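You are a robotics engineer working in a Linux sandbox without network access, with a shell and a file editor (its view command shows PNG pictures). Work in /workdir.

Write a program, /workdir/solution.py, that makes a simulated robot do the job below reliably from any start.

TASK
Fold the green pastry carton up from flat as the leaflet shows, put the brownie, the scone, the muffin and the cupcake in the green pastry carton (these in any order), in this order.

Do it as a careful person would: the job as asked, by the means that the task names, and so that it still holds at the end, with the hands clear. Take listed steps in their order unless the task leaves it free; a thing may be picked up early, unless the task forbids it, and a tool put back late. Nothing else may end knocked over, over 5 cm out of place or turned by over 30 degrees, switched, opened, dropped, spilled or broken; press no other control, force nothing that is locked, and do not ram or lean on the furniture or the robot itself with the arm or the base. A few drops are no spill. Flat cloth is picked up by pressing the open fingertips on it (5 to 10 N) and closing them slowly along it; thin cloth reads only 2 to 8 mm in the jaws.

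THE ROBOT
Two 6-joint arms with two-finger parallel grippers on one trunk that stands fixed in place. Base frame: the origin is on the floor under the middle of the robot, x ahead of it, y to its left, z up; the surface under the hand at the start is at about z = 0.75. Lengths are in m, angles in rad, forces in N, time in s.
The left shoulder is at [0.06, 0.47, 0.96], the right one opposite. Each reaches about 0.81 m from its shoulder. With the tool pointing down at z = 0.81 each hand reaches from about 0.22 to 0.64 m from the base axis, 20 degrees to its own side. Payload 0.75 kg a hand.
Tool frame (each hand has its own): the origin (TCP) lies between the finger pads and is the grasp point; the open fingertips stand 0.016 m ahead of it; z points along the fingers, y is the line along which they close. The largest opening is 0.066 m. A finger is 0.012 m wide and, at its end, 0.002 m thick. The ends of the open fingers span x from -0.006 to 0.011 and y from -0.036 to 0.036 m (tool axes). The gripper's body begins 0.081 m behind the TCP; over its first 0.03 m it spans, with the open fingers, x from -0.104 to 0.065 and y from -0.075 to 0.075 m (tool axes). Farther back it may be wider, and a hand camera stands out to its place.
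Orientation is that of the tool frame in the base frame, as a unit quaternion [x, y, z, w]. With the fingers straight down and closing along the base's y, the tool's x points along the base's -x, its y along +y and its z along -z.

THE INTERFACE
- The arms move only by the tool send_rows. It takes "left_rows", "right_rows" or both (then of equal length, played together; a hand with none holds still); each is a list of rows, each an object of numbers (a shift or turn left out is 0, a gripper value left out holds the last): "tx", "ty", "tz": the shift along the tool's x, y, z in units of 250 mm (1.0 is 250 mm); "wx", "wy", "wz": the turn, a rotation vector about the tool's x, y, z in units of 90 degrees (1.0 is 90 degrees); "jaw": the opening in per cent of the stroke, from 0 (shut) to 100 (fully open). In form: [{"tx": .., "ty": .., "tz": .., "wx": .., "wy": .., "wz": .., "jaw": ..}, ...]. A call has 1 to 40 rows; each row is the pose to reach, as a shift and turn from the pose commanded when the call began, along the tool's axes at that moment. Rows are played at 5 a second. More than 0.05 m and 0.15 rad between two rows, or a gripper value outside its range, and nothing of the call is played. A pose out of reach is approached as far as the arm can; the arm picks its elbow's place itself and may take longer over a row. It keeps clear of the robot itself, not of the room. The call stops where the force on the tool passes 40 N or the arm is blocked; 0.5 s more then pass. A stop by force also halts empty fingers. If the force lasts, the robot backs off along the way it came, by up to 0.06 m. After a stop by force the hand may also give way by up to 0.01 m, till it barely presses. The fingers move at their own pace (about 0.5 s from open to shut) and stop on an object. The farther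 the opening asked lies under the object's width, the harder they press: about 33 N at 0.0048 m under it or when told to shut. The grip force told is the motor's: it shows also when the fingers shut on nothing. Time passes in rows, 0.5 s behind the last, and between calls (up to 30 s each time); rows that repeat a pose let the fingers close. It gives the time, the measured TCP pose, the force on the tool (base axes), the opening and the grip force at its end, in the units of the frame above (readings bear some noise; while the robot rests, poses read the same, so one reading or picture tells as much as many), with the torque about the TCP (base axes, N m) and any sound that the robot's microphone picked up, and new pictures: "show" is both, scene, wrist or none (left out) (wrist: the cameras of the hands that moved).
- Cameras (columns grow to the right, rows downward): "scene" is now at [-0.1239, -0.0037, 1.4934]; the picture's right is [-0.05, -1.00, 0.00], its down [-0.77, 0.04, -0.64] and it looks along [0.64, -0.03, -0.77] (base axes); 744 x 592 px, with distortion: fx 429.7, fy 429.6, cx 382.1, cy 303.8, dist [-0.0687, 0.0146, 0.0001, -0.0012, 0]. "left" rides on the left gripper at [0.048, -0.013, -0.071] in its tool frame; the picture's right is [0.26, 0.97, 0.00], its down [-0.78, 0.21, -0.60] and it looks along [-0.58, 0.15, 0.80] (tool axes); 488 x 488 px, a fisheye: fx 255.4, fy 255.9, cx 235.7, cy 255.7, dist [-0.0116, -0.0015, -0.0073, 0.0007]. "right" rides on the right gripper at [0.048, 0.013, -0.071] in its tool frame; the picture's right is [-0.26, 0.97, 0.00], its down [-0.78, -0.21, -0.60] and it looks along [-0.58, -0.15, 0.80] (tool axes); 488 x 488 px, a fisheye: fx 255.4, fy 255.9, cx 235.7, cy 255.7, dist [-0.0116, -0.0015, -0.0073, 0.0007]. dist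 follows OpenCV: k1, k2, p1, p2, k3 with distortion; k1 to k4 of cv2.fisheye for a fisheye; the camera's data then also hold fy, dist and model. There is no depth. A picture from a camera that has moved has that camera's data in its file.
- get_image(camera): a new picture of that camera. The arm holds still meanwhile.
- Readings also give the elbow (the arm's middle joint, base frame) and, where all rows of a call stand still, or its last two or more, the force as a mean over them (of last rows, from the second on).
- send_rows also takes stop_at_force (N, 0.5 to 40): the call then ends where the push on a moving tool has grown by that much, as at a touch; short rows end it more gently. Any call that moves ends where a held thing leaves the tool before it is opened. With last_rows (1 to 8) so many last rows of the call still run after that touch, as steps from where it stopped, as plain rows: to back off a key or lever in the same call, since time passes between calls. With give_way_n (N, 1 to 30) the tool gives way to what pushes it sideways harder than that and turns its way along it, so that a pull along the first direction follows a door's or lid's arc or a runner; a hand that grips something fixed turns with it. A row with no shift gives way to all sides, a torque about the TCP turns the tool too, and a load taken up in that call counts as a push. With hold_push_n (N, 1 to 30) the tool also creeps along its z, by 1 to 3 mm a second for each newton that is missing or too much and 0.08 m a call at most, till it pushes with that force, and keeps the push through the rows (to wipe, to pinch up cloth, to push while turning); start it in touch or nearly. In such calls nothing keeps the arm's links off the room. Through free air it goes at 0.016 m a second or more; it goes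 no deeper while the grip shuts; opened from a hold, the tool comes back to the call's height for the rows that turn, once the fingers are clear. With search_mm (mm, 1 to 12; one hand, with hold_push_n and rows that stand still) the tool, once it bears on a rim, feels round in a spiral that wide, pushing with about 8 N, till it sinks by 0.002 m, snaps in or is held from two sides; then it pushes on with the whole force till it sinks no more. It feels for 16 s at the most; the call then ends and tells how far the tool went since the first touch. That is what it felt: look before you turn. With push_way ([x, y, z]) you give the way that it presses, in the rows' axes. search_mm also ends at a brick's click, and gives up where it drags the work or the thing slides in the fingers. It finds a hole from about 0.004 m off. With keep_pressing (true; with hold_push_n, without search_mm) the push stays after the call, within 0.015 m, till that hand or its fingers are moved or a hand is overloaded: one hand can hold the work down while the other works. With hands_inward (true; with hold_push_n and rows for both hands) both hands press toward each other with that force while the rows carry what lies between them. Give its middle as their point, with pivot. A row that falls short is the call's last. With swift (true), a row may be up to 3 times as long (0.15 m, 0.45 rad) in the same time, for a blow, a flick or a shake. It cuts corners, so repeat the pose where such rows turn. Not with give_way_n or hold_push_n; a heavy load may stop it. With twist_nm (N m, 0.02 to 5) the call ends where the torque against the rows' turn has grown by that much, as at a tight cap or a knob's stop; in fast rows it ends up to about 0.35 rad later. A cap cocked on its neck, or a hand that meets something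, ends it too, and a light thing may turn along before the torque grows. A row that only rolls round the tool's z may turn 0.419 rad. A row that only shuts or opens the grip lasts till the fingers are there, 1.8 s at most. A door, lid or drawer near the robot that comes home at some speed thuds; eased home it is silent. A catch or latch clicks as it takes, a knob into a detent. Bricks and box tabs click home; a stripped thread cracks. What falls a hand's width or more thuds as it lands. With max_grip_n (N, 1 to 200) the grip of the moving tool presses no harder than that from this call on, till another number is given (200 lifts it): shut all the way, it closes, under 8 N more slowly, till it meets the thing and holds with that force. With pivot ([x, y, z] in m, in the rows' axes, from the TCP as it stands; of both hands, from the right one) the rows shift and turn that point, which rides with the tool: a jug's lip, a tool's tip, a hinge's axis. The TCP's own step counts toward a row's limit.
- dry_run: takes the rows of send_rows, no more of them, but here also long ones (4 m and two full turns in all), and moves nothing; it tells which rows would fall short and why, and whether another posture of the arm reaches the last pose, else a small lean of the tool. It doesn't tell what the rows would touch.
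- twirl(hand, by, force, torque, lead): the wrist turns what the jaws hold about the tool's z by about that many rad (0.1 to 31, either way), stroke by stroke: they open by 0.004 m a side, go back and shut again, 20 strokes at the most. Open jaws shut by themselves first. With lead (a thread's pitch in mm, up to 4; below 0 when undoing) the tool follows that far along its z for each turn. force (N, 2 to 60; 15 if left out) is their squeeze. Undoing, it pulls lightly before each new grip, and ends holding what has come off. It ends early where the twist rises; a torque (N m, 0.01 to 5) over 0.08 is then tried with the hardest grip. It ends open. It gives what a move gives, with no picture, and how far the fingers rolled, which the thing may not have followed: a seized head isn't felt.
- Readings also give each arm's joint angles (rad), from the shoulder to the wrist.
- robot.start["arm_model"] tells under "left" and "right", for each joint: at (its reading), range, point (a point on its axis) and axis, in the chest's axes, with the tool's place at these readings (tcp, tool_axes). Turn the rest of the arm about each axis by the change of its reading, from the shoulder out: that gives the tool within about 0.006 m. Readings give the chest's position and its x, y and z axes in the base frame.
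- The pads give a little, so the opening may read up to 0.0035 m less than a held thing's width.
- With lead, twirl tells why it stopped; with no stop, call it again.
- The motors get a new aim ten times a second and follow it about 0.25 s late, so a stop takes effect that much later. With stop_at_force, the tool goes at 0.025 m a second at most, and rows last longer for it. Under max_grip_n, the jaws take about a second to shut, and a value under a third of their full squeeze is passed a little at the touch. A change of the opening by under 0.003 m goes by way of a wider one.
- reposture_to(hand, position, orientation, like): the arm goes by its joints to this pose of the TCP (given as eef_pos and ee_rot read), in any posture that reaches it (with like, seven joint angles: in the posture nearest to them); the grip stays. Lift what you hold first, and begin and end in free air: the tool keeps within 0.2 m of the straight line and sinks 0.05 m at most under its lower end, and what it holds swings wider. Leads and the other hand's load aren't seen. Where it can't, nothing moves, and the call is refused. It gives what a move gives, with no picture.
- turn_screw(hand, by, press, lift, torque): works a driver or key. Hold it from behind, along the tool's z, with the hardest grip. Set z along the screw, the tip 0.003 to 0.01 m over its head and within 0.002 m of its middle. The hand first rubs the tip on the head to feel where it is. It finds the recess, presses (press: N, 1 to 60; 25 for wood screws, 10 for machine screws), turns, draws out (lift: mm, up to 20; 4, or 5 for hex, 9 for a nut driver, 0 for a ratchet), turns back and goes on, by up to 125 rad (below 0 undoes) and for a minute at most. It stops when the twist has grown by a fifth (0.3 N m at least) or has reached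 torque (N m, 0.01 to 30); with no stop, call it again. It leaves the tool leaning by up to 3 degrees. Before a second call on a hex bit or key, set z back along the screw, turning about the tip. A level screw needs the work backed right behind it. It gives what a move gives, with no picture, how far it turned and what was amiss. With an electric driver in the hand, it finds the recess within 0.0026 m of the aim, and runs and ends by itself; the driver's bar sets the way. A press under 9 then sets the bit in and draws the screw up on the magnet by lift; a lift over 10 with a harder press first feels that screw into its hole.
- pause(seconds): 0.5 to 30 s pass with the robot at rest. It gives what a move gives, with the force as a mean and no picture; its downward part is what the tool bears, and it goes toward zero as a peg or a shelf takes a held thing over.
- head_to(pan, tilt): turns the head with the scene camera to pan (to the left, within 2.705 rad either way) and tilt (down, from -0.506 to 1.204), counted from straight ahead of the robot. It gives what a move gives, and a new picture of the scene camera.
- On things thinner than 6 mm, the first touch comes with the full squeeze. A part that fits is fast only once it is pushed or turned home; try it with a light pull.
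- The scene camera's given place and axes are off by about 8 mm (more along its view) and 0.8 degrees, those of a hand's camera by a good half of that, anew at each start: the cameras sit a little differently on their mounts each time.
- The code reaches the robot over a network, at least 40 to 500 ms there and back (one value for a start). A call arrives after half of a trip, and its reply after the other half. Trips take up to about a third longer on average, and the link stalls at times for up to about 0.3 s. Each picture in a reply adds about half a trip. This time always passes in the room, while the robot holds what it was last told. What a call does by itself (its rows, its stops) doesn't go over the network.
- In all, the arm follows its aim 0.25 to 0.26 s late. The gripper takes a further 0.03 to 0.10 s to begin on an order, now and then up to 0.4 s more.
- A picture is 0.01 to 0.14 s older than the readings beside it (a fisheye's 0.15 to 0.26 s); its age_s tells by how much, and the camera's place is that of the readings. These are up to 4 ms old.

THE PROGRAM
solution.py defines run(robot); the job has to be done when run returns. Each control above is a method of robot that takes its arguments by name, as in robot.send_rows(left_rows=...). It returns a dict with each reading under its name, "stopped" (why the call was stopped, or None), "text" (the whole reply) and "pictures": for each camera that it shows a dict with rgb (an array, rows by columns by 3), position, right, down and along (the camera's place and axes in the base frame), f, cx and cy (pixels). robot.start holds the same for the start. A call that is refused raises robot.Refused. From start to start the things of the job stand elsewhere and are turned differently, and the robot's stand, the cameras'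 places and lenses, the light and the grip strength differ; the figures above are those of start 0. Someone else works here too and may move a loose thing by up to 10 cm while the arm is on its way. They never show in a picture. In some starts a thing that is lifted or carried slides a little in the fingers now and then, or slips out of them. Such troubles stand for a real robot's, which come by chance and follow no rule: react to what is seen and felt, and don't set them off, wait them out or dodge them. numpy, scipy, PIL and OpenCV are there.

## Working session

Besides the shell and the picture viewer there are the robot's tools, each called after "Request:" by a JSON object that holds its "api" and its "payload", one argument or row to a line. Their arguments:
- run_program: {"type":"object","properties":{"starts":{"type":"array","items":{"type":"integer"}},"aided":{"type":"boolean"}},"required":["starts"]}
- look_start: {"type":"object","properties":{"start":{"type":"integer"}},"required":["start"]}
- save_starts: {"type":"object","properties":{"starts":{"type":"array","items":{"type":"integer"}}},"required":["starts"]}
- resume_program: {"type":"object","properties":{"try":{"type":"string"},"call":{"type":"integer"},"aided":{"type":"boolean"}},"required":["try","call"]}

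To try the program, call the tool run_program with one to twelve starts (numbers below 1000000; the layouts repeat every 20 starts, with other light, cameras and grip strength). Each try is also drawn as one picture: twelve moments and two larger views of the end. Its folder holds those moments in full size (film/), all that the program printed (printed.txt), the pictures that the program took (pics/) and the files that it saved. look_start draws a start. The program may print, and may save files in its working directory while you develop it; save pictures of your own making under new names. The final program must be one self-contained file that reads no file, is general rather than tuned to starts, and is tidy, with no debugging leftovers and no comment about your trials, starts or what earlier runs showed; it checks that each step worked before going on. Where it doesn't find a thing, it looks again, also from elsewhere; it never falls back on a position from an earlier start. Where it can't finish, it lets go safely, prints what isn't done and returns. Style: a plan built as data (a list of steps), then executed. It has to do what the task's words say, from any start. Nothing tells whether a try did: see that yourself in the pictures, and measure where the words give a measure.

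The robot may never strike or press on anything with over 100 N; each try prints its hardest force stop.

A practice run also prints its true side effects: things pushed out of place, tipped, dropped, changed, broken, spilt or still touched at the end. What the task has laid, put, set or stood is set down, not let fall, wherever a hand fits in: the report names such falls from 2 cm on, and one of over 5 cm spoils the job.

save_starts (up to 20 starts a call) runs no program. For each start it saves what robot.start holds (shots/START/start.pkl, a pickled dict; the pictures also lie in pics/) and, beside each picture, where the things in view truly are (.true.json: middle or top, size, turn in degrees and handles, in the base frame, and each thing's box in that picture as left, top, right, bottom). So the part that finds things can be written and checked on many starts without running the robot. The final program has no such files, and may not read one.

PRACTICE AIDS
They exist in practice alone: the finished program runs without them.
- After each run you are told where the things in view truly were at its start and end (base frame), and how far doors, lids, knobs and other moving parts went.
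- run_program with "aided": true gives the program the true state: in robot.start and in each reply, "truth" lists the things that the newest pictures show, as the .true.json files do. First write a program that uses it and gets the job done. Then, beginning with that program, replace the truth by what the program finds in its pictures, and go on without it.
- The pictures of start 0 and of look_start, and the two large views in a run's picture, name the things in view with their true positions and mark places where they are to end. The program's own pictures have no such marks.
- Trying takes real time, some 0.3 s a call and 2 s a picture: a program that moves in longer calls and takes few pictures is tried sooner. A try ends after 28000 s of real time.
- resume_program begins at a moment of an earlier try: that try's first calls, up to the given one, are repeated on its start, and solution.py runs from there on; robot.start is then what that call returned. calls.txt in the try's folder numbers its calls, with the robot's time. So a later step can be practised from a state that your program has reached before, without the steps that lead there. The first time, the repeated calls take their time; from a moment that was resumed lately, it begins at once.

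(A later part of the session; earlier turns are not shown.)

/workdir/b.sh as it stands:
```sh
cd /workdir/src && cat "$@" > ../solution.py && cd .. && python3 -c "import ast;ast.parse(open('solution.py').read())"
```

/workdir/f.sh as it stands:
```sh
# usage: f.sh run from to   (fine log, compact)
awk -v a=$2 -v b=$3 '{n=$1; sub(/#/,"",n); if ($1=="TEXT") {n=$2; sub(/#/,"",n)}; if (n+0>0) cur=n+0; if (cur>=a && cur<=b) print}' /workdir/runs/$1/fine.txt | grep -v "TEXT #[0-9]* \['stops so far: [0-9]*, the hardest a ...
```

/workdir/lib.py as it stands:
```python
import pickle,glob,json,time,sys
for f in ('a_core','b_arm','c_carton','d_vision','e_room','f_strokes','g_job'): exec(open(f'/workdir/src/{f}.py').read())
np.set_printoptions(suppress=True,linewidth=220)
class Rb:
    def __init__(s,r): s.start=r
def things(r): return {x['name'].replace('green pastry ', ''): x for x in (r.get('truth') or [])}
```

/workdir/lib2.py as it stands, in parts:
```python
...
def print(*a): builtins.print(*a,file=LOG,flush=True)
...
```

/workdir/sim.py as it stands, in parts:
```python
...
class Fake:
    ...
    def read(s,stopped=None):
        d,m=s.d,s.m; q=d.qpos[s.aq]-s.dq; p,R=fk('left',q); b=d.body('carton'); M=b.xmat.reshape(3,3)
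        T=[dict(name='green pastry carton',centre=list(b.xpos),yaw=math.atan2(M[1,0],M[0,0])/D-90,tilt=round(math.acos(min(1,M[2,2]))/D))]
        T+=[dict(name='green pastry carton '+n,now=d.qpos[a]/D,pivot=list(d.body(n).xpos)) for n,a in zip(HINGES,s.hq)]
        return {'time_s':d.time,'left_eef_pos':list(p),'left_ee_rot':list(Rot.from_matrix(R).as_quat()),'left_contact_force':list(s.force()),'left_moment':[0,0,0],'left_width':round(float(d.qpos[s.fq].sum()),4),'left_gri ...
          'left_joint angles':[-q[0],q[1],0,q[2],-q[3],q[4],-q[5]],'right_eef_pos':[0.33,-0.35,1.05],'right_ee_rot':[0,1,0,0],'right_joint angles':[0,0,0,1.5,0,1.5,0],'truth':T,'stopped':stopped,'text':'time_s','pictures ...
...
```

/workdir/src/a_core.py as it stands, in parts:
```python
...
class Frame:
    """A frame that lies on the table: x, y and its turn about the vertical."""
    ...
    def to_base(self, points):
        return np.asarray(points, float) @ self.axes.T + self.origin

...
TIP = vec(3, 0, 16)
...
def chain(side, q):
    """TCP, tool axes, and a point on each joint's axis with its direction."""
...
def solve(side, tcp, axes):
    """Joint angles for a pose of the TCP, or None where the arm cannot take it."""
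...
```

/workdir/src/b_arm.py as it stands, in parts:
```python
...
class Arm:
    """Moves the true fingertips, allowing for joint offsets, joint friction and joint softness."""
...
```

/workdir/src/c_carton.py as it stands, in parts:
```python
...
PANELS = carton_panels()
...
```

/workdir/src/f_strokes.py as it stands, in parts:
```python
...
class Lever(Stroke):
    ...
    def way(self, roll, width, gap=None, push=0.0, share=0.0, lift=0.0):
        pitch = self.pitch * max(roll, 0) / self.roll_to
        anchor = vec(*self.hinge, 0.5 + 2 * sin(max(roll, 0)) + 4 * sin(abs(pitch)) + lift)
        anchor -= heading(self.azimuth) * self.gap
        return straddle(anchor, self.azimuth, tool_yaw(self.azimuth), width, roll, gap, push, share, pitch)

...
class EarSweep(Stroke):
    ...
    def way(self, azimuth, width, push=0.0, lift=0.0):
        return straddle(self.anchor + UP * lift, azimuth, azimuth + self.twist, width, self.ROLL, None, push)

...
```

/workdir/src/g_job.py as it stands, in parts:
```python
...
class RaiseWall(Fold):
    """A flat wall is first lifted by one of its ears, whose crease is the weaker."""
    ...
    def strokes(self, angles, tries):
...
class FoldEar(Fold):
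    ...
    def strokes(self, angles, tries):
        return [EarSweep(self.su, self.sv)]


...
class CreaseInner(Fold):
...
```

```bash
cd /workdir; cat > /tmp/p.py <<'E'
exec(open('lib.py').read())
ang=dict.fromkeys(PANELS,0.0)
def fr(f,st,r,w):
    qs=[]
    for rr,ww in ((r,w),(r+2,w-0.7)):
        x=st.way(rr,ww); ax=f.axes@x.axes; qs.append(solve('left',f.to_base(x.place)-ax@TIP,ax))
    q=qs[0]; d=np.sign(qs[1]-q); _,_,P,A=chain('left',q); at=f.to_base(x.at)
    J=np.c_[np.cross(A,at-P),A]   # 6x6
    tau=d*Arm.SLACK*Arm.STIFFNESS
    W=-np.linalg.solve(J,tau)
    C=J[:,:3].T@np.diag(1/Arm.STIFFNESS)@J[:,:3]
    unc=J[:,:3].T@(d*Arm.SLACK*[0,.55,.55,0,0,0])
    return 'r%d dq%s Ffric %s  uncompensated mm %s -> extra N on tip %s'%(r,np.round((qs[1]-q)*1e3).astype(int),W[:3].round(1),unc.round(1),np.linalg.solve(C,unc).round(1))
for f in (Frame(285,127,9),Frame(400,190,5)):
  for su in (1,-1):
    a=dict(ang); a['wall',su]=20; st=RaiseWall(su).strokes(a,0)[0]; print('wall',su,f.x)
    for r in (8,20,30): print('  ',fr(f,st,r,55))
f=Frame(340,150,0)
for sv in (1,-1):
    st=CreaseInner(sv).strokes(ang,0)[0]; print('inner',sv)
    for r in (0,8,20): print('  ',fr(f,st,r,55))
E
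python3 /tmp/p.py;  F="s/ W .* R / /"; sh f.sh 047_start0 253 255 | sed "$F"; sh f.sh 047_start0 265 267 | sed "$F"; sh f.sh 047_start0 270 274 | sed "$F"; sh f.sh 047_start8 220 222 | sed "$F";  sh f.sh 047_start8 225 227 | sed "$F"; sh f.sh 047_start0 327 329 | sed "$F"; sh f.sh 047_start0 333 335 | sed "$F";
```

```text
wall 1 285.0
   r8 dq[-16  -8  17  53 -18 -57] Ffric [  8.8 -10.2  -4.8]  uncompensated mm [-0.4  0.5  1.4] -> extra N on tip [-0.7  0.9  2.3]
   r20 dq[-17  -2  13  63  -2 -70] Ffric [  7.5 -10.6  -5.2]  uncompensated mm [-0.4  0.6  1.3] -> extra N on tip [-1.   1.   2.5]
   r30 dq[-17   4   9  57  13 -65] Ffric [ 2.1 -2.   5.8]  uncompensated mm [-1.3  2.6 -3.1] -> extra N on tip [ 0.3  0.2 -2.7]
wall -1 285.0
   r8 dq[ 19   7 -12 -40  24  45] Ffric [-6.8 10.7  5.3]  uncompensated mm [ 0.3 -0.6 -1.3] -> extra N on tip [ 0.5 -1.  -2.5]
   r20 dq[ 17  12 -15 -26  30  30] Ffric [-8.  10.2  5.2]  uncompensated mm [ 0.4 -0.6 -1.3] -> extra N on tip [ 0.3 -0.8 -2.1]
   r30 dq[ 14  16 -18 -19  32  20] Ffric [-8.9  9.9  5.4]  uncompensated mm [ 0.4 -0.5 -1.4] -> extra N on tip [ 0.2 -0.7 -1.8]
wall 1 400.0
   r8 dq[-11 -15  30  41 -38 -42] Ffric [12.5 -8.4 -4.4]  uncompensated mm [-0.5  0.3  1.5] -> extra N on tip [-0.9  0.6  2.1]
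   r20 dq[-13  -8  25  73 -24 -77] Ffric [10.9 -8.4 -4.8]  uncompensated mm [-0.5  0.4  1.4] -> extra N on tip [-1.3  0.8  2.4]
   r30 dq[ -14   -2   21   95   -2 -101] Ffric [ 9.8 -8.5 -5.4]  uncompensated mm [-0.5  0.5  1.4] -> extra N on tip [-1.7  1.   2.7]
wall -1 400.0
   r8 dq[ 14  13 -24 -27  39  29] Ffric [-10.1   8.4   5. ]  uncompensated mm [ 0.5 -0.5 -1.3] -> extra N on tip [ 0.8 -0.8 -2.3]
   r20 dq[ 12  18 -28 -17  41  16] Ffric [-11.4   8.2   4.8]  uncompensated mm [ 0.5 -0.4 -1.4] -> extra N on tip [ 0.5 -0.6 -1.9]
   r30 dq[ 10  21 -30 -13  41   9] Ffric [-12.7   8.3   4.9]  uncompensated mm [ 0.4 -0.3 -1.5] -> extra N on tip [ 0.3 -0.5 -1.6]
inner 1
   r0 dq[-21   5 -16  52  30 -64] Ffric [-9.2  6.6  6.5]  uncompensated mm [ 0.7 -0.4 -1.1] -> extra N on tip [ 1.1 -0.8 -3.3]
   r8 dq[-19  10 -18  33  35 -42] Ffric [-8.9  7.4  6.2]  uncompensated mm [ 0.7 -0.5 -1.1] -> extra N on tip [ 1.  -0.6 -2.9]
   r20 dq[-16  15 -21  18  37 -24] Ffric [-8.5  8.4  5.9]  uncompensated mm [ 0.6 -0.5 -1.2] -> extra N on tip [ 0.7 -0.4 -2.4]
inner -1
   r0 dq[  7 -28  53 -20 -55  16] Ffric [ 11.3 -20.1  -3.7]  uncompensated mm [-0.2  0.3  1.7] -> extra N on tip [-0.4  0.6  1.5]
   r8 dq[  8 -21  44 -29 -50  27] Ffric [  9.8 -16.5  -3.9]  uncompensated mm [-0.2  0.3  1.7] -> extra N on tip [-0.5  0.9  1.7]
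   r20 dq[  9 -13  35 -57 -40  58] Ffric [  8.8 -13.6  -4.3]  uncompensated mm [-0.3  0.4  1.6] -> extra N on tip [-0.7  1.3  2.1]
 #253 n7 t647 [-0.6 -192 87.3] [-0.9 -126.3 89.4] w65.8 g0 F-8,15,-1 e75/80 o0/0/-0 c0,0,0
 #254 n4 t649 [-0.2 -193 44.9] [-0.2 -127.2 46.7] w65.8 g0 F1,-2,4 e75/80 o0/0/-0 c0,0,0
 #255 n20 t654 [-2.9 -183.9 7.1] [-2.7 -130 0.7] w54.3 g0 F1,-4,18 e77/80 o-0/2/1 c0,-1,-0
 #265 n7 t680 [-0.2 -193.8 89] [-0.3 -130 90.7] w63.8 g0 F-8,15,0 e75/80 o-0/1/0 c0,0,0
 #266 n4 t682 [-1.4 -192.4 43.8] [-0.9 -128.6 45.4] w63.8 g0 F1,-1,3 e75/80 o-0/1/0 c0,0,0
 #267 n20 t687 [-2.5 -185.9 8.2] [-2.3 -132.2 1.6] w54.1 g0 F2,-8,15 e77/80 o-0/1/1 c1,1,0
 #270 n7 t695 [1.3 -194.4 90.8] [0.9 -128.4 92.3] w66.0 g0 F-7,12,1 e75/80 o-0/1/1 c0,0,0
 #271 n4 t697 [-0.9 -193.4 43.2] [-0.7 -127.4 44.8] w66.0 g0 F0,-1,4 e75/80 o-0/1/1 c0,0,0
 #272 n20 t702 [-2.2 -186.7 9.2] [-2.6 -128.1 1.4] w59.2 g3 F2,-10,14 e75/82 o-0/8/8 c1,0,1
 #273 n3 t704 [-5.2 -177.9 23.3] [-2.9 -125.2 2] w56.9 g5 F5,-12,14 e75/102 o-0/15/21 c7,3,-2
 #274 n3 t706 [-5.8 -166.6 31.7] [-1.9 -123.4 2.5] w52.3 g4 F1,-8,15 e75/119 o0/8/46 c6,7,-2
 #220 n7 t546 [1.4 -193.2 89.1] [1.2 -127.3 90.8] w66.0 g0 F-13,15,0 e75/74 o-0/1/1 c0,0,0
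 #221 n4 t547 [1.2 -192.7 44.7] [1.3 -126.7 46.4] w66.0 g0 F1,0,2 e75/74 o-0/1/1 c0,0,0
 #222 n20 t552 [-1.9 -187.7 8.5] [-2.1 -132.7 1.5] w55.5 g4 F7,-10,14 e76/76 o-0/7/7 c1,-1,0
 #225 n7 t560 [-0.1 -192.8 89.3] [-0.4 -126.8 91.2] w66.0 g0 F-12,15,-0 e75/74 o-0/0/0 c0,0,0
 #226 n4 t561 [-0.6 -193.1 44.4] [-0.6 -127.2 46.1] w66.0 g0 F-1,3,2 e75/74 o-0/0/0 c0,0,0
 #227 n20 t567 [-2.8 -186 8.1] [-2.6 -131.8 1.4] w54.6 g0 F4,-7,15 e77/78 o-0/1/1 c1,-1,0
 #327 n3 t834 [-1.6 -148.6 64.5] [-1.2 -83 60.9] w65.7 g0 F0,0,4 e75/80 o27/4/74 c0,0,0
 #328 n15 t838 [0.4 -142.6 5.1] [0.1 -84.1 1.7] w58.6 g9 F2,-3,17 e75/80 o28/4/74 c0,0,0
 #329 n3 t840 [-1.6 -136.3 13.3] [-0.5 -87.4 1.4] w50.3 g5 F1,-5,10 e75/80 o45/4/74 c0,2,-0
 #333 n3 t850 [2 -146.3 65.6] [1.9 -80.5 62.1] w65.9 g0 F1,-2,3 e75/80 o28/4/74 c0,0,0
 #334 n15 t854 [1.4 -142.2 4.7] [1.1 -80.2 1.4] w62.1 g8 F2,-1,19 e75/80 o28/4/74 c0,0,0
 #335 n3 t856 [-0.3 -133.9 13.5] [0.8 -81.6 1.2] w53.8 g0 F1,-1,16 e78/81 o52/4/74 c0,0,0
```

```bash
cd /workdir; F="s/ W \([0-9?/]*\) .* R / W\1 /"; sh f.sh 047_start0 364 384 | sed "$F"; sh f.sh 047_start8 352 357 | sed "$F"; sh f.sh 047_start2 52 57 | sed "s/ L e.* c/ c/"; sh f.sh 047_start10 15 33 | sed "$F"
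```

```text
 #364 n14 t933 [18.9 -84.4 111.4] [-47.1 -84.2 111.4] w66.0 g0 F-4,6,0 W86/86 e85/84 o52/3/59 c3,-1,-0
 at 328,221,-1 W86/86 e85/84 o52/3/59 tip16.1
== roll the right end over and lock it #364 t933 real 1405
 #364 t933 RollOver slack 70
 #365 n10 t936 [-21.3 -153.2 95.2] [20.5 -118 83.3] w56.0 g0 F-7,6,1 W86/86 e85/84 o52/3/59 c0,-0,-0
 #366 n2 t937 [-21.2 -153.7 88.4] [20.9 -118.7 76.4] w56.0 g0 F-0,-1,4 W86/86 e85/84 o52/3/59 c0,-0,-0
 #367 n22 t942 [-23 -100.5 46.6] [18.6 -65.4 32.4] w56.3 g1 F3,-5,4 W87/87 e89/89 o84/7/111 c-1,1,0
 #368 n17 t947 [-24.9 -76.7 20.8] [22.4 -52.4 3.2] w56.0 g0 F6,-5,-4 W86/87 e89/89 o87/20/120 c-3,-2,-1
 #369 n22 t952 [21.7 -109.8 18.6] [21.8 -72.1 18.7] w37.7 g0 F7,-8,-5 W86/85 e82/82 o42/12/74 c12,-36,10
 #370 n5 t954 [20 -104.5 13.9] [20.1 -84.7 14] w19.8 g0 F-5,6,3 W86/85 e82/82 o42/12/74 c12,-36,10
 #371 n12 t957 [20.1 -98.6 7.6] [20.1 -98.6 7.6] w0.0 g24 F2,-0,3 W86/85 e82/82 o42/12/74 c12,-36,10
 #372 n13 t960 [18 -94.4 0.7] [18 -94.4 0.7] w0.0 g23 F-3,4,16 W86/85 e82/82 o42/12/74 c12,-36,10
 #373 n4 t962 [17.8 -94.6 1.1] [17.8 -94.6 1.1] w0.0 g24 F-4,6,3 W86/85 e82/82 o42/12/74 c12,-36,10
 #374 n2 t963 [18.5 -95 1.2] [18.5 -95 1.2] w0.0 g23 F2,-5,8 W86/85 e82/82 o42/12/74 c12,-36,10
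 #375 n2 t964 [17.7 -95.1 1] [17.7 -95.1 1] w0.0 g23 F2,-7,8 W86/85 e82/82 o42/12/74 c12,-36,10
 #376 n2 t966 [17.2 -94.9 0.7] [17.2 -94.9 0.7] w0.0 g24 F5,-7,6 W86/85 e82/82 o42/12/74 c12,-36,10
 #377 n11 t969 [21 -116.2 84.8] [21.2 -60.2 85] w56.0 g0 F0,-1,-4 W85/85 e82/82 o41/12/73 c12,-37,10
 #378 n9 t971 [18.2 -85.4 109.7] [-47.8 -84.5 109.9] w66.0 g0 F6,-8,-2 W85/85 e82/82 o41/12/73 c12,-37,10
 at 340,185,9 W85/85 e82/82 o41/12/73 tip16.1
 #378 t971 RollOver slack 65
 #379 n9 t974 [-20.5 -154.6 95.1] [21.1 -119.1 82.9] w56.0 g0 F-8,8,0 W85/85 e82/82 o41/12/73 c-0,-0,0
 #380 n2 t975 [-20.4 -154.4 81.5] [21.5 -119.3 69.4] w56.0 g0 F2,-2,5 W85/85 e82/82 o41/12/73 c-0,-0,0
 #381 n22 t981 [-22.1 -105.9 57.2] [19.6 -72.1 43.3] w55.4 g0 F5,-9,6 W88/88 e125/125 o54/17/104 c-1,21,-0
 TEXT #382 ['stopped in row 10 (left hand): the force on the tool passed its limit at 47 N (the readings are from after the stop); the commanded pose 
 #382 n17 t983 [-26.8 -97.4 60.3] [19.7 -71.1 43.8] w55.9 g0 F-3,4,1 W88/88 e118/118 o55/15/106 c0,21,-1
 HALT stopped in row 10 (left hand): the force on the tool passed 
 #383 n4 t985 [-35.8 -99.3 62.9] [19.2 -68.4 43.9] w65.8 g0 F1,1,-4 W87/87 e86/86 o55/16/104 c1,19,0
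 #384 n2 t986 [-35.9 -100.3 79.5] [19 -69.4 60.6] w65.8 g0 F0,-1,-6 W86/86 e85/85 o55/13/80 c2,19,0
 #352 n14 t877 [18.9 -84 112.3] [-47.1 -83.4 112.4] w66.0 g0 F-9,10,-0 W85/84 e83/82 o46/3/63 c2,-1,0
 at 413,193,-1 W85/84 e83/82 o46/3/63 tip18.5
== roll the right end over and lock it #352 t877 real 1361
 #352 t877 RollOver slack 42
 #353 n10 t880 [-21.1 -157.8 93.7] [21 -122.7 81.8] w56.1 g0 F-12,11,1 W85/84 e83/82 o46/3/63 c-0,0,0
 #354 n2 t881 [-20.5 -158.9 85.7] [21.6 -123.8 73.7] w56.1 g0 F2,-3,3 W85/84 e83/82 o46/3/63 c-0,0,0
 #355 n22 t886 [-23 -108.8 57.9] [18.8 -75 44.1] w55.5 g0 F8,-10,7 W88/88 e124/124 o57/7/113 c-2,14,-0
 TEXT #356 ['stopped in row 10 (left hand): the force on the tool passed its limit at 46 N (the readings are from after the stop); the commanded pose 
 #356 n17 t888 [-25.6 -99.5 60.7] [20.5 -73.7 44.7] w55.2 g0 F-4,4,1 W89/89 e135/135 o60/7/113 c0,14,-0
 HALT stopped in row 10 (left hand): the force on the tool passed 
 #357 n4 t890 [-34.6 -103.4 64.6] [20.4 -72.3 45.3] w66.0 g0 F5,-3,-4 W86/85 e86/86 o60/6/111 c2,14,-1
 #52 n7 t127 [37.3 0.8 85.7] [103.2 0.6 89.2] w66.0 g0 F-1,-1,4 W 26/0 c0,0,0
 #53 n4 t129 [37.8 -0.2 49.8] [103.7 0.1 53.4] w66.0 g0 F1,-2,4 W 26/0 c0,0,0
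 #54 n14 t132 [36.2 0.3 1.1] [98.6 0.1 4.7] w62.5 g7 F2,-1,18 W 27/0 c0,0,0
 #55 n3 t134 [40.3 0.5 2.2] [93.7 1.5 15.3] w55.0 g7 F5,-1,14 W 43/0 c-1,0,-0
 #56 n6 t136 [39.4 0.6 2.3] [79.7 4.2 28.1] w48.0 g4 F9,-4,16 W 63/0 c-7,2,-2
 TEXT #57 ["left hand out of reach, approached as far as the arm can: row 4 (row 4: the arm would meet the robot's body; short by 0.003 m and 0.0 rad)
 #57 n5 t137 [40.9 2.6 2.7] [72.9 5.1 23.5] w38.3 g7 F10,-4,16 W 52/0 c-21,7,-5
 HALT out of reach
 #15 n11 t37 [76 -157.1 87.3] [76 -91.1 89.1] w66.0 g0 F-11,14,0 W0/0 e0/0 o0/0/0 c0,-0,-0
 #16 n5 t39 [76.8 -159.8 28.6] [76.4 -93.8 30.4] w66.0 g0 F0,0,4 W0/0 e0/0 o0/0/0 c0,-0,-0
 #17 n18 t43 [76.8 -156.3 9.4] [76.6 -94.6 1.4] w62.2 g6 F6,-7,17 W 0/-0 L e?/? o?/?/? R e10/-0 o0/-0/-0 c-0,-1,0
 #18 n3 t44 [73.6 -150.9 24.9] [77.4 -93.9 2.5] w61.4 g3 F4,-8,19 W 0/-0 L e-0/? o?/?/? R e26/-0 o0/-0/-0 c2,1,-1
 #19 n3 t46 [69.9 -138.4 31.1] [76.7 -93.7 1.7] w53.9 g0 F-1,-9,25 W 0/-0 L e-0/? o?/?/? R e7/-0 o0/-0/-0 c2,2,-1
 #20 n15 t50 [74.9 -155.7 85.4] [75.2 -93.9 74.5] w62.7 g0 F1,1,-5 W 0/-0 L e?/? o?/?/? R e7/-0 o0/-0/-0 c1,2,-1
 #21 n14 t53 [36.7 4.5 111.3] [56.1 -55.1 111.2] w62.7 g0 F4,-3,-4 W 0/-0 L e-0/? o0/?/? R e7/-0 o0/-0/-0 c1,2,-1
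 at 418,197,-25 W 0/-0 L e-0/? o0/?/? R e7/-0 o0/-0/-0 tip16.1
 #21 t53 Lever(77,-98 az-90 gap5 a7 r40 fNone p0) slack 27
 #22 n11 t56 [76.1 -157.8 90.3] [76.5 -95.2 86.9] w62.7 g0 F-11,13,-0 W 0/-0 L e?/? o?/?/? R e7/-0 o0/-0/-0 c0,-0,-0
 #23 n5 t58 [77.2 -158.9 33.6] [77 -96.3 30.1] w62.7 g0 F2,-2,3 W 0/-0 L e?/? o?/?/? R e7/-0 o0/-0/-0 c0,-0,-0
 #24 n12 t61 [76.2 -157.2 6.1] [75.6 -96.4 2] w60.9 g6 F4,-5,18 W 0/-0 L e?/? o?/?/? R e7/0 o0/-0/-0 c0,-1,0
 #25 n3 t62 [73.3 -153.6 20] [76.2 -96.4 1.6] w60.2 g5 F4,-9,19 W 0/-0 L e0/? o?/?/? R e22/0 o0/-0/-0 c6,3,-3
 #26 n3 t64 [69.1 -144.4 33.8] [76.1 -95.2 2.5] w58.8 g6 F-1,-8,25 W 0/-0 L e0/? o?/?/? R e38/0 o0/-0/-0 c14,9,-7
 #27 n3 t65 [69 -143.3 34.5] [76.1 -94.6 2.4] w58.8 g6 F-2,-9,26 W 0/-0 L e0/? o?/?/? R e39/0 o0/-0/-0 c14,10,-8
 #28 n14 t68 [76 -158.7 90.5] [76.3 -96.2 77.7] w63.8 g0 F2,-1,-4 W 0/-0 L e?/? o?/?/? R e16/0 o0/-0/-0 c9,8,-5
 #29 n14 t72 [35.8 4.5 111.9] [55.6 -56.1 111.3] w63.8 g0 F6,-6,-2 W 0/-0 L e0/? o0/?/? R e16/0 o0/-0/-0 c9,8,-5
 at 429,200,-30 W 0/-0 L e0/? o0/?/? R e16/0 o0/-0/-0 tip16.6
 #29 t72 Lever(61,-121 az0 gap21 a9 r35 fNone p14) slack 36
 #30 n6 t74 [40.4 -119.6 89.3] [104.1 -120 92.7] w63.8 g0 F-9,11,0 W 0/-0 L e0/? o?/?/? R e16/0 o0/-0/-0 c-0,-0,0
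 #31 n5 t75 [40.9 -120.8 35.7] [104.6 -120.7 39.2] w63.8 g0 F1,-0,3 W 0/-0 L e?/? o?/?/? R e16/0 o0/-0/-0 c-0,-0,0
 #32 n12 t78 [41 -121.7 0.7] [99.4 -121.8 3.8] w58.5 g6 F-2,3,19 W 0/-0 L e?/? o?/?/? R e16/0 o0/1/-0 c-0,-0,0
 #33 n3 t80 [41.4 -121.7 2.2] [87.8 -117.5 19.2] w49.6 g0 F4,1,19 W 1/-0 L e0/? o?/?/? R e13/0 o0/1/-0 c-0,-0,0
```

```bash
cd /workdir; ls; wc -l src/*; cat build.sh; cat src/a_core.py src/b_arm.py
```

```text
b.sh
build.sh
cal44.pkl
ed.py
f.sh
fake.py
fit12.pkl
geo.py
kin.py
l.sh
lib.py
lib1.py
lib2.py
lib3.py
lib4.py
lib5.py
lib6.py
lib6_latch.py
log.txt
mont.py
old
pics
runs
s.sh
shots
sim.py
solution.py
src
start0
t1.py
t2.py
t3.py
t4.py
t5.py
v
vis0.py
  181 src/a_core.py
  186 src/b_arm.py
   61 src/c_carton.py
  159 src/d_vision.py
   97 src/dev.py
   89 src/e_room.py
  395 src/f_strokes.py
  280 src/g_job.py
   17 src/x1.py
    9 src/x2.py
    2 src/x3.py
 1476 total
cd /workdir/src; sh ../b.sh $(ls [a-p]_*.py) dev.py "$@"
"""Folds the flat pastry carton and packs the four pastries into it.

Lengths are in mm and angles in degrees, except for joint angles (rad).
"""
import math
import re
from collections import namedtuple
from dataclasses import dataclass, replace

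import cv2
import numpy as np
from scipy.optimize import least_squares
from scipy.spatial.transform import Rotation

# ---------------------------------------------------------------- geometry

DEG = math.pi / 180
TABLE = 750.0
EX, EY, UP = np.eye(3)
DOWN = np.diag([-1.0, 1.0, -1.0])


def sin(angle):
    return math.sin(angle * DEG)


def cos(angle):
    return math.cos(angle * DEG)


def atan2(y, x):
    return math.atan2(y, x) / DEG


def vec(*values):
    return np.array(values, float)


def heading(angle):
    return vec(cos(angle), sin(angle), 0)


def wrap(angle, period=360):
    return (angle + period / 2) % period - period / 2


def spin(vector):
    """Rotation matrix of a rotation vector (rad)."""
    return cv2.Rodrigues(np.asarray(vector, float))[0]


def spin_of(matrix):
    return Rotation.from_matrix(matrix).as_rotvec()


def turn(axis, angle):
    return spin(np.asarray(axis, float) * (angle * DEG))


class Frame:
    """A frame that lies on the table: x, y and its turn about the vertical."""

    def __init__(self, x=0.0, y=0.0, yaw=0.0):
        self.x, self.y, self.yaw = float(x), float(y), float(yaw)
        self.origin = vec(x, y, TABLE)
        self.axes = turn(UP, yaw)

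    def to_base(self, points):
        return np.asarray(points, float) @ self.axes.T + self.origin

    def from_base(self, points):
        return (np.asarray(points, float) - self.origin) @ self.axes

    def moved(self, u=0.0, v=0.0, yaw=0.0):
        return Frame(*self.to_base(vec(u, v, 0))[:2], self.yaw + yaw)


class View:
    """A picture with its lens and the place of its camera."""

    def __init__(self, picture, place=None, axes=None):
        self.picture = picture
        self.rgb = picture["rgb"]
        self.fisheye = picture["model"] == "fisheye"
        self.focus = vec(picture["f"], picture["fy"])
        self.middle = vec(picture["cx"], picture["cy"])
        self.dist = np.asarray(picture["dist"], float)
        self.place = np.asarray(picture["position"], float) * 1000 if place is None else place
        if axes is None:
            told = np.array([picture[name] for name in ("right", "down", "along")], float).T
            axes = Rotation.from_matrix(told).as_matrix()
        self.axes = axes

    def shifted(self, change):
        """The same picture, its camera moved (mm) and turned (rad) by six numbers."""
        return View(self.picture, self.place + change[:3], spin(change[3:]) @ self.axes)

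    def project(self, points):
        x, y, z = np.moveaxis((np.asarray(points, float) - self.place) @ self.axes, -1, 0)
        k = self.dist
        if self.fisheye:
            radius = np.hypot(x, y) + 1e-9
            angle = np.arctan2(radius, z)
            s = np.minimum(angle * angle, 2.0)
            scale = angle * (1 + s * (k[0] + s * (k[1] + s * (k[2] + s * k[3])))) / radius
            x, y = x * scale, y * scale
        else:
            z = np.maximum(z, 1.0)
            a, b = x / z, y / z
            s = a * a + b * b
            scale = 1 + s * (k[0] + s * (k[1] + s * k[4]))
            x = a * scale + 2 * k[2] * a * b + k[3] * (s + 2 * a * a)
            y = b * scale + 2 * k[3] * a * b + k[2] * (s + 2 * b * b)
        return np.stack([x, y], -1) * self.focus + self.middle

    def shows(self, pixels, border=4):
        height, width = self.rgb.shape[:2]
        inside = ((pixels >= border) & (pixels < vec(width, height) - 1 - border)).all(-1)
        if self.fisheye:
            inside &= np.linalg.norm(pixels - self.middle, axis=-1) < 1.06 * self.focus[0]
        return inside


def sample(image, pixels):
    """Values of an image at an array of pixel positions."""
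    flat = np.asarray(pixels, np.float32).reshape(-1, 2)
    padded = np.zeros((len(flat) // 1024 + 1, 1024, 2), np.float32)
    padded.reshape(-1, 2)[:len(flat)] = flat
    values = cv2.remap(image, padded, None, cv2.INTER_LINEAR, borderMode=cv2.BORDER_REPLICATE)
    return values.reshape((-1,) + image.shape[2:])[:len(flat)].reshape(pixels.shape[:-1] + image.shape[2:])


# -------------------------------------------------------------- kinematics

SIDE = {"left": 1, "right": -1}
UPPER_ARM, KINK, FOREARM, HAND = math.hypot(60, 300), math.atan2(60, 300), 300.0, 200.0
FLANGE_TO_TOOL = turn(EY, -90) @ DOWN
TIP = vec(3, 0, 16)
STROKE = 66.0


def shoulder(side):
    return vec(60, 470 * SIDE[side], 960)


def chain(side, q):
    """TCP, tool axes, and a point on each joint's axis with its direction."""
    a = spin(UP * q[0])
    b = a @ spin(EY * q[1])
    c = b @ spin(EY * (q[2] - math.pi / 2))
    d = c @ spin(EX * q[3])
    e = d @ spin(EY * q[4])
    f = e @ spin(EX * q[5])
    root = shoulder(side)
    elbow = root + b @ vec(60, 0, 300)
    wrist = elbow + c[:, 0] * FOREARM
    return (wrist + f[:, 0] * HAND, f @ FLANGE_TO_TOOL, np.array([root, root, elbow, wrist, wrist, wrist]),
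            np.array([UP, a[:, 1], a[:, 1], c[:, 0], d[:, 1], e[:, 0]]))


def solve(side, tcp, axes):
    """Joint angles for a pose of the TCP, or None where the arm cannot take it."""
    w = tcp - HAND * axes[:, 2] - shoulder(side)
    span = np.linalg.norm(w)
    if not 100 < span < UPPER_ARM + FOREARM - 1:
        return None
    q1 = math.atan2(w[1], w[0])
    q2 = (math.atan2(math.hypot(w[0], w[1]), w[2]) - KINK
          - math.acos((UPPER_ARM ** 2 + span ** 2 - FOREARM ** 2) / (2 * UPPER_ARM * span)))
    q3 = math.pi + KINK - math.acos((UPPER_ARM ** 2 + FOREARM ** 2 - span ** 2) / (2 * UPPER_ARM * FOREARM))
    m = (spin(UP * q1) @ spin(EY * (q2 + q3 - math.pi / 2))).T @ axes @ FLANGE_TO_TOOL.T
    q = vec(q1, q2, q3, math.atan2(m[1, 0], -m[2, 0]), math.acos(np.clip(m[0, 0], -1, 1)), math.atan2(m[0, 1], m[0, 2]))
    return q if q[1] < 1.2 and q[2] > 0.3 and 0.15 < q[4] < 2.18 and max(abs(q[3]), abs(q[5])) < 3.03 else None


def between(start, end, step, step_turn):
    """Evenly spaced poses from just after start up to end."""
    swing = spin_of(start[1].T @ end[1])
    count = max(1, math.ceil(max(np.linalg.norm(end[0] - start[0]) / step, np.linalg.norm(swing) / step_turn)))
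    return [(start[0] + (end[0] - start[0]) * k, start[1] @ spin(swing * k)) for k in np.arange(1, count + 1) / count]


# --------------------------------------------------------------------- arm

Way = namedtuple("Way", "place axes gap push at", defaults=(None, 0.0, None))
Way.__doc__ = "Point midway between the fingertips, tool axes, opening, and a downward push (N) at a point."


class Halt(Exception):
    """A move ended early or could not be made."""


class Arm:
    """Moves the true fingertips, allowing for joint offsets, joint friction and joint softness."""

    SLACK = vec(5.5, 9.5, 7.5, 2.5, 2.0, 4.0) * 1e-3
    STIFFNESS = vec(55, 240, 227, 10.4, 40, 11) * 1e3

    def __init__(self, robot, side):
        self.robot, self.side, self.reply = robot, side, robot.start
        self.offsets, self.mount, self.tip = np.zeros(6), np.zeros(6), TIP.copy()
        self.bias, self.drift = np.zeros(6), np.zeros(6)
        self.heard = ""
        self.resume()

    def resume(self):
        """Goes on from where the arm stands, as the robot does after a stop."""
        self.aim, self.jaw = self.joints, None
        self.command = (np.asarray(self.reply[self.side + "_eef_pos"], float) * 1000,
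                        Rotation.from_quat(self.reply[self.side + "_ee_rot"]).as_matrix())
        self.drift = np.zeros(6)

    @property
    def joints(self):
        q, mirror = self.reply[self.side + "_joint angles"], -SIDE[self.side]
        return vec(mirror * q[0], q[1], q[3], mirror * q[4], q[5], mirror * q[6])

    @property
    def width(self):
        return self.reply[self.side + "_width"] * 1000

    @property
    def force(self):
        return np.asarray(self.reply[self.side + "_contact_force"], float)

    def pose(self, frame, joints=None):
        """Fingertips and tool axes in a frame, as read or at the given joint readings."""
        tcp, axes = chain(self.side, (self.joints if joints is None else joints) + self.offsets)[:2]
        return frame.from_base(tcp + axes @ self.tip), frame.axes.T @ axes

    def lower_finger(self, frame):
        """The lower of the two fingertips, and the direction from it to the other."""
        place, axes = self.pose(frame)
        across = axes[:, 1] * (1 if axes[2, 1] >= 0 else -1)
        return place - across * self.width / 2, across

    def touches(self, frame, height):
        """Corrects the fingers' length, now that the lower one is known to stand at a height."""
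        error = self.lower_finger(frame)[0][2] - height
        if abs(error) < 6:
            self.tip[2] = np.clip(self.tip[2] + 0.7 * error, TIP[2] - 6, TIP[2] + 6)

    def goal(self, frame):
        return self.pose(frame, self.aim)

    def joints_for(self, frame, way):
        axes = frame.axes @ way.axes
        q = solve(self.side, frame.to_base(way.place) - axes @ self.tip, axes)
        return None if q is None else q - self.offsets

    def view(self, picture, joints, offsets=None, mount=None):
        """A picture of the hand's camera, placed by the calibrated arm."""
        offsets = self.offsets if offsets is None else offsets
        mount = self.mount if mount is None else mount
        told = View(picture)
        read_tcp, read_axes = chain(self.side, joints)[:2]
        tcp, axes = chain(self.side, joints + offsets)[:2]
        seat = read_axes.T @ (told.place - read_tcp) + mount[:3]
        return View(picture, tcp + axes @ seat, axes @ spin(mount[3:]) @ read_axes.T @ told.axes)

    def _commands(self, frame, ways):
        """The poses to command so that the arm goes through the ways and presses as they ask."""
        aim, drift, commands = self.aim, self.drift, []
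        for way in ways:
            q = self.joints_for(frame, way)
            if q is None:
                raise Halt("out of reach")
            drift, aim = np.clip(drift + (q - aim) / 0.002, -1, 1), q
            share = 1 - 0.55 * min(1, abs(way.push) / 12)
            q = q - self.bias + drift * self.SLACK * vec(1, share, share, 1, 1, 1)
            if way.push:
                points, axes = chain(self.side, aim + self.offsets)[2:]
                at = frame.to_base(way.place if way.at is None else way.at)
                q = q - way.push * np.cross(axes, at - points)[:, 2] / self.STIFFNESS
            commands.append(chain(self.side, q)[:2])
        return commands, aim, drift

    def _row(self, pose, gap):
        place, axes = self.command
        values = [*axes.T @ (pose[0] - place) / 250, *spin_of(axes.T @ pose[1]) / (math.pi / 2)]
        row = dict(zip(("tx", "ty", "tz", "wx", "wy", "wz"), map(float, values)))
        if gap is not None:
            jaw = float(np.clip(gap / STROKE * 100, 0, 100))
            jaw = 0.0 if jaw < 4.9 else jaw
            if self.jaw is None or abs(jaw - self.jaw) >= 4.9:
                self.jaw = jaw
            row["jaw"] = self.jaw
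        return row

    def follow(self, frame, ways, grip=None, show=None, swift=False, **options):
        """Plays the ways, one row each. Raises Halt where the robot stops."""
        commands, aim, drift = self._commands(frame, ways)
        scale = 3 if swift else 1
        steps, last = [], self.command
        for index, (pose, way) in enumerate(zip(commands, ways)):
            steps += [(part, way.gap, index) for part in between(last, pose, 46 * scale, 0.14 * scale)]
            last = pose
        if grip is not None:
            options["max_grip_n"] = grip
        if swift:
            options["swift"] = True
        for first in range(0, len(steps), 40):
            part = steps[first:first + 40]
            if show and first + 40 >= len(steps):
                options["show"] = show
            options[self.side + "_rows"] = [self._row(pose, gap) for pose, gap, _ in part]
            try:
                self.reply = self.robot.send_rows(**options)
            except self.robot.Refused as refusal:
                raise Halt(str(refusal))
            text = self.reply["text"]
            self.heard += " ".join(re.findall(r"heard: (.*)", text)) + " "
            stop = self.reply["stopped"] or ("out of reach" if "out of reach" in text else None)
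            if stop:
                self.resume()
                row = re.search(r"row (\d+)", stop)
                done = part[min(int(row.group(1)), len(part)) - 1][2] if row else 0
                if "left the tool" in stop and all(way.push < 5 for way in ways):
                    return self.follow(frame, ways[done:], grip, show, swift)
                raise Halt(stop)
            self.command = part[-1][0]
        self.aim, self.drift = aim, drift

    def move(self, frame, place, axes=None, gap=None, step=35, hold=0, learn=True, **options):
        """Goes in a straight line, and learns how far off the joints come to rest."""
        start = self.goal(frame)
        poses = between(start, (np.asarray(place, float), start[1] if axes is None else axes), step, 0.13)
        self.follow(frame, [Way(*pose, gap) for pose in poses + poses[-1:] * hold], **options)
        if learn:
            self.learn()

    def hurry(self, frame, way, hold=0, **options):
        """Goes swiftly through free air, slowing toward the end, by way of the wrist's own range of turn."""
        start, end = self.aim, self.joints_for(frame, way)
        if end is None:
            raise Halt("out of reach")
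        first = self.goal(frame)[0]
        count = 2 + math.ceil(max(np.linalg.norm(way.place - first) / 70, np.abs(end - start).max() / 0.36))
        ways = []
        for k in np.sin(np.arange(1, count + 1) / count * math.pi / 2):
            axes = self.pose(frame, start + (end - start) * k)[1]
            ways.append(Way(first + (way.place - first) * k, axes, way.gap))
        self.follow(frame, ways + ways[-1:] * hold, swift=True, **options)
        self.learn()

    def learn(self):
        self.bias = self.bias + 0.6 * (self.joints - self.aim)

    def reposture(self, frame, way):
        """Goes by the joints, which also makes the commanded pose known exactly."""
        q = self.joints_for(frame, way)
        if q is None:
            raise Halt("out of reach")
        tcp, axes = chain(self.side, q)[:2]
        mirror = -SIDE[self.side]
        like = [mirror * q[0], q[1], 0.0, q[2], mirror * q[3], q[4], mirror * q[5]]
        try:
            self.reply = self.robot.reposture_to(
                hand=self.side, position=list(map(float, tcp / 1000)), like=list(map(float, like)),
                orientation=list(map(float, Rotation.from_matrix(axes).as_quat())))
        except self.robot.Refused as refusal:
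            raise Halt(str(refusal))
        self.resume()
        if self.reply["stopped"]:
            raise Halt(self.reply["stopped"])
        self.aim, self.command, self.bias = q, (tcp, axes), np.zeros(6)
```

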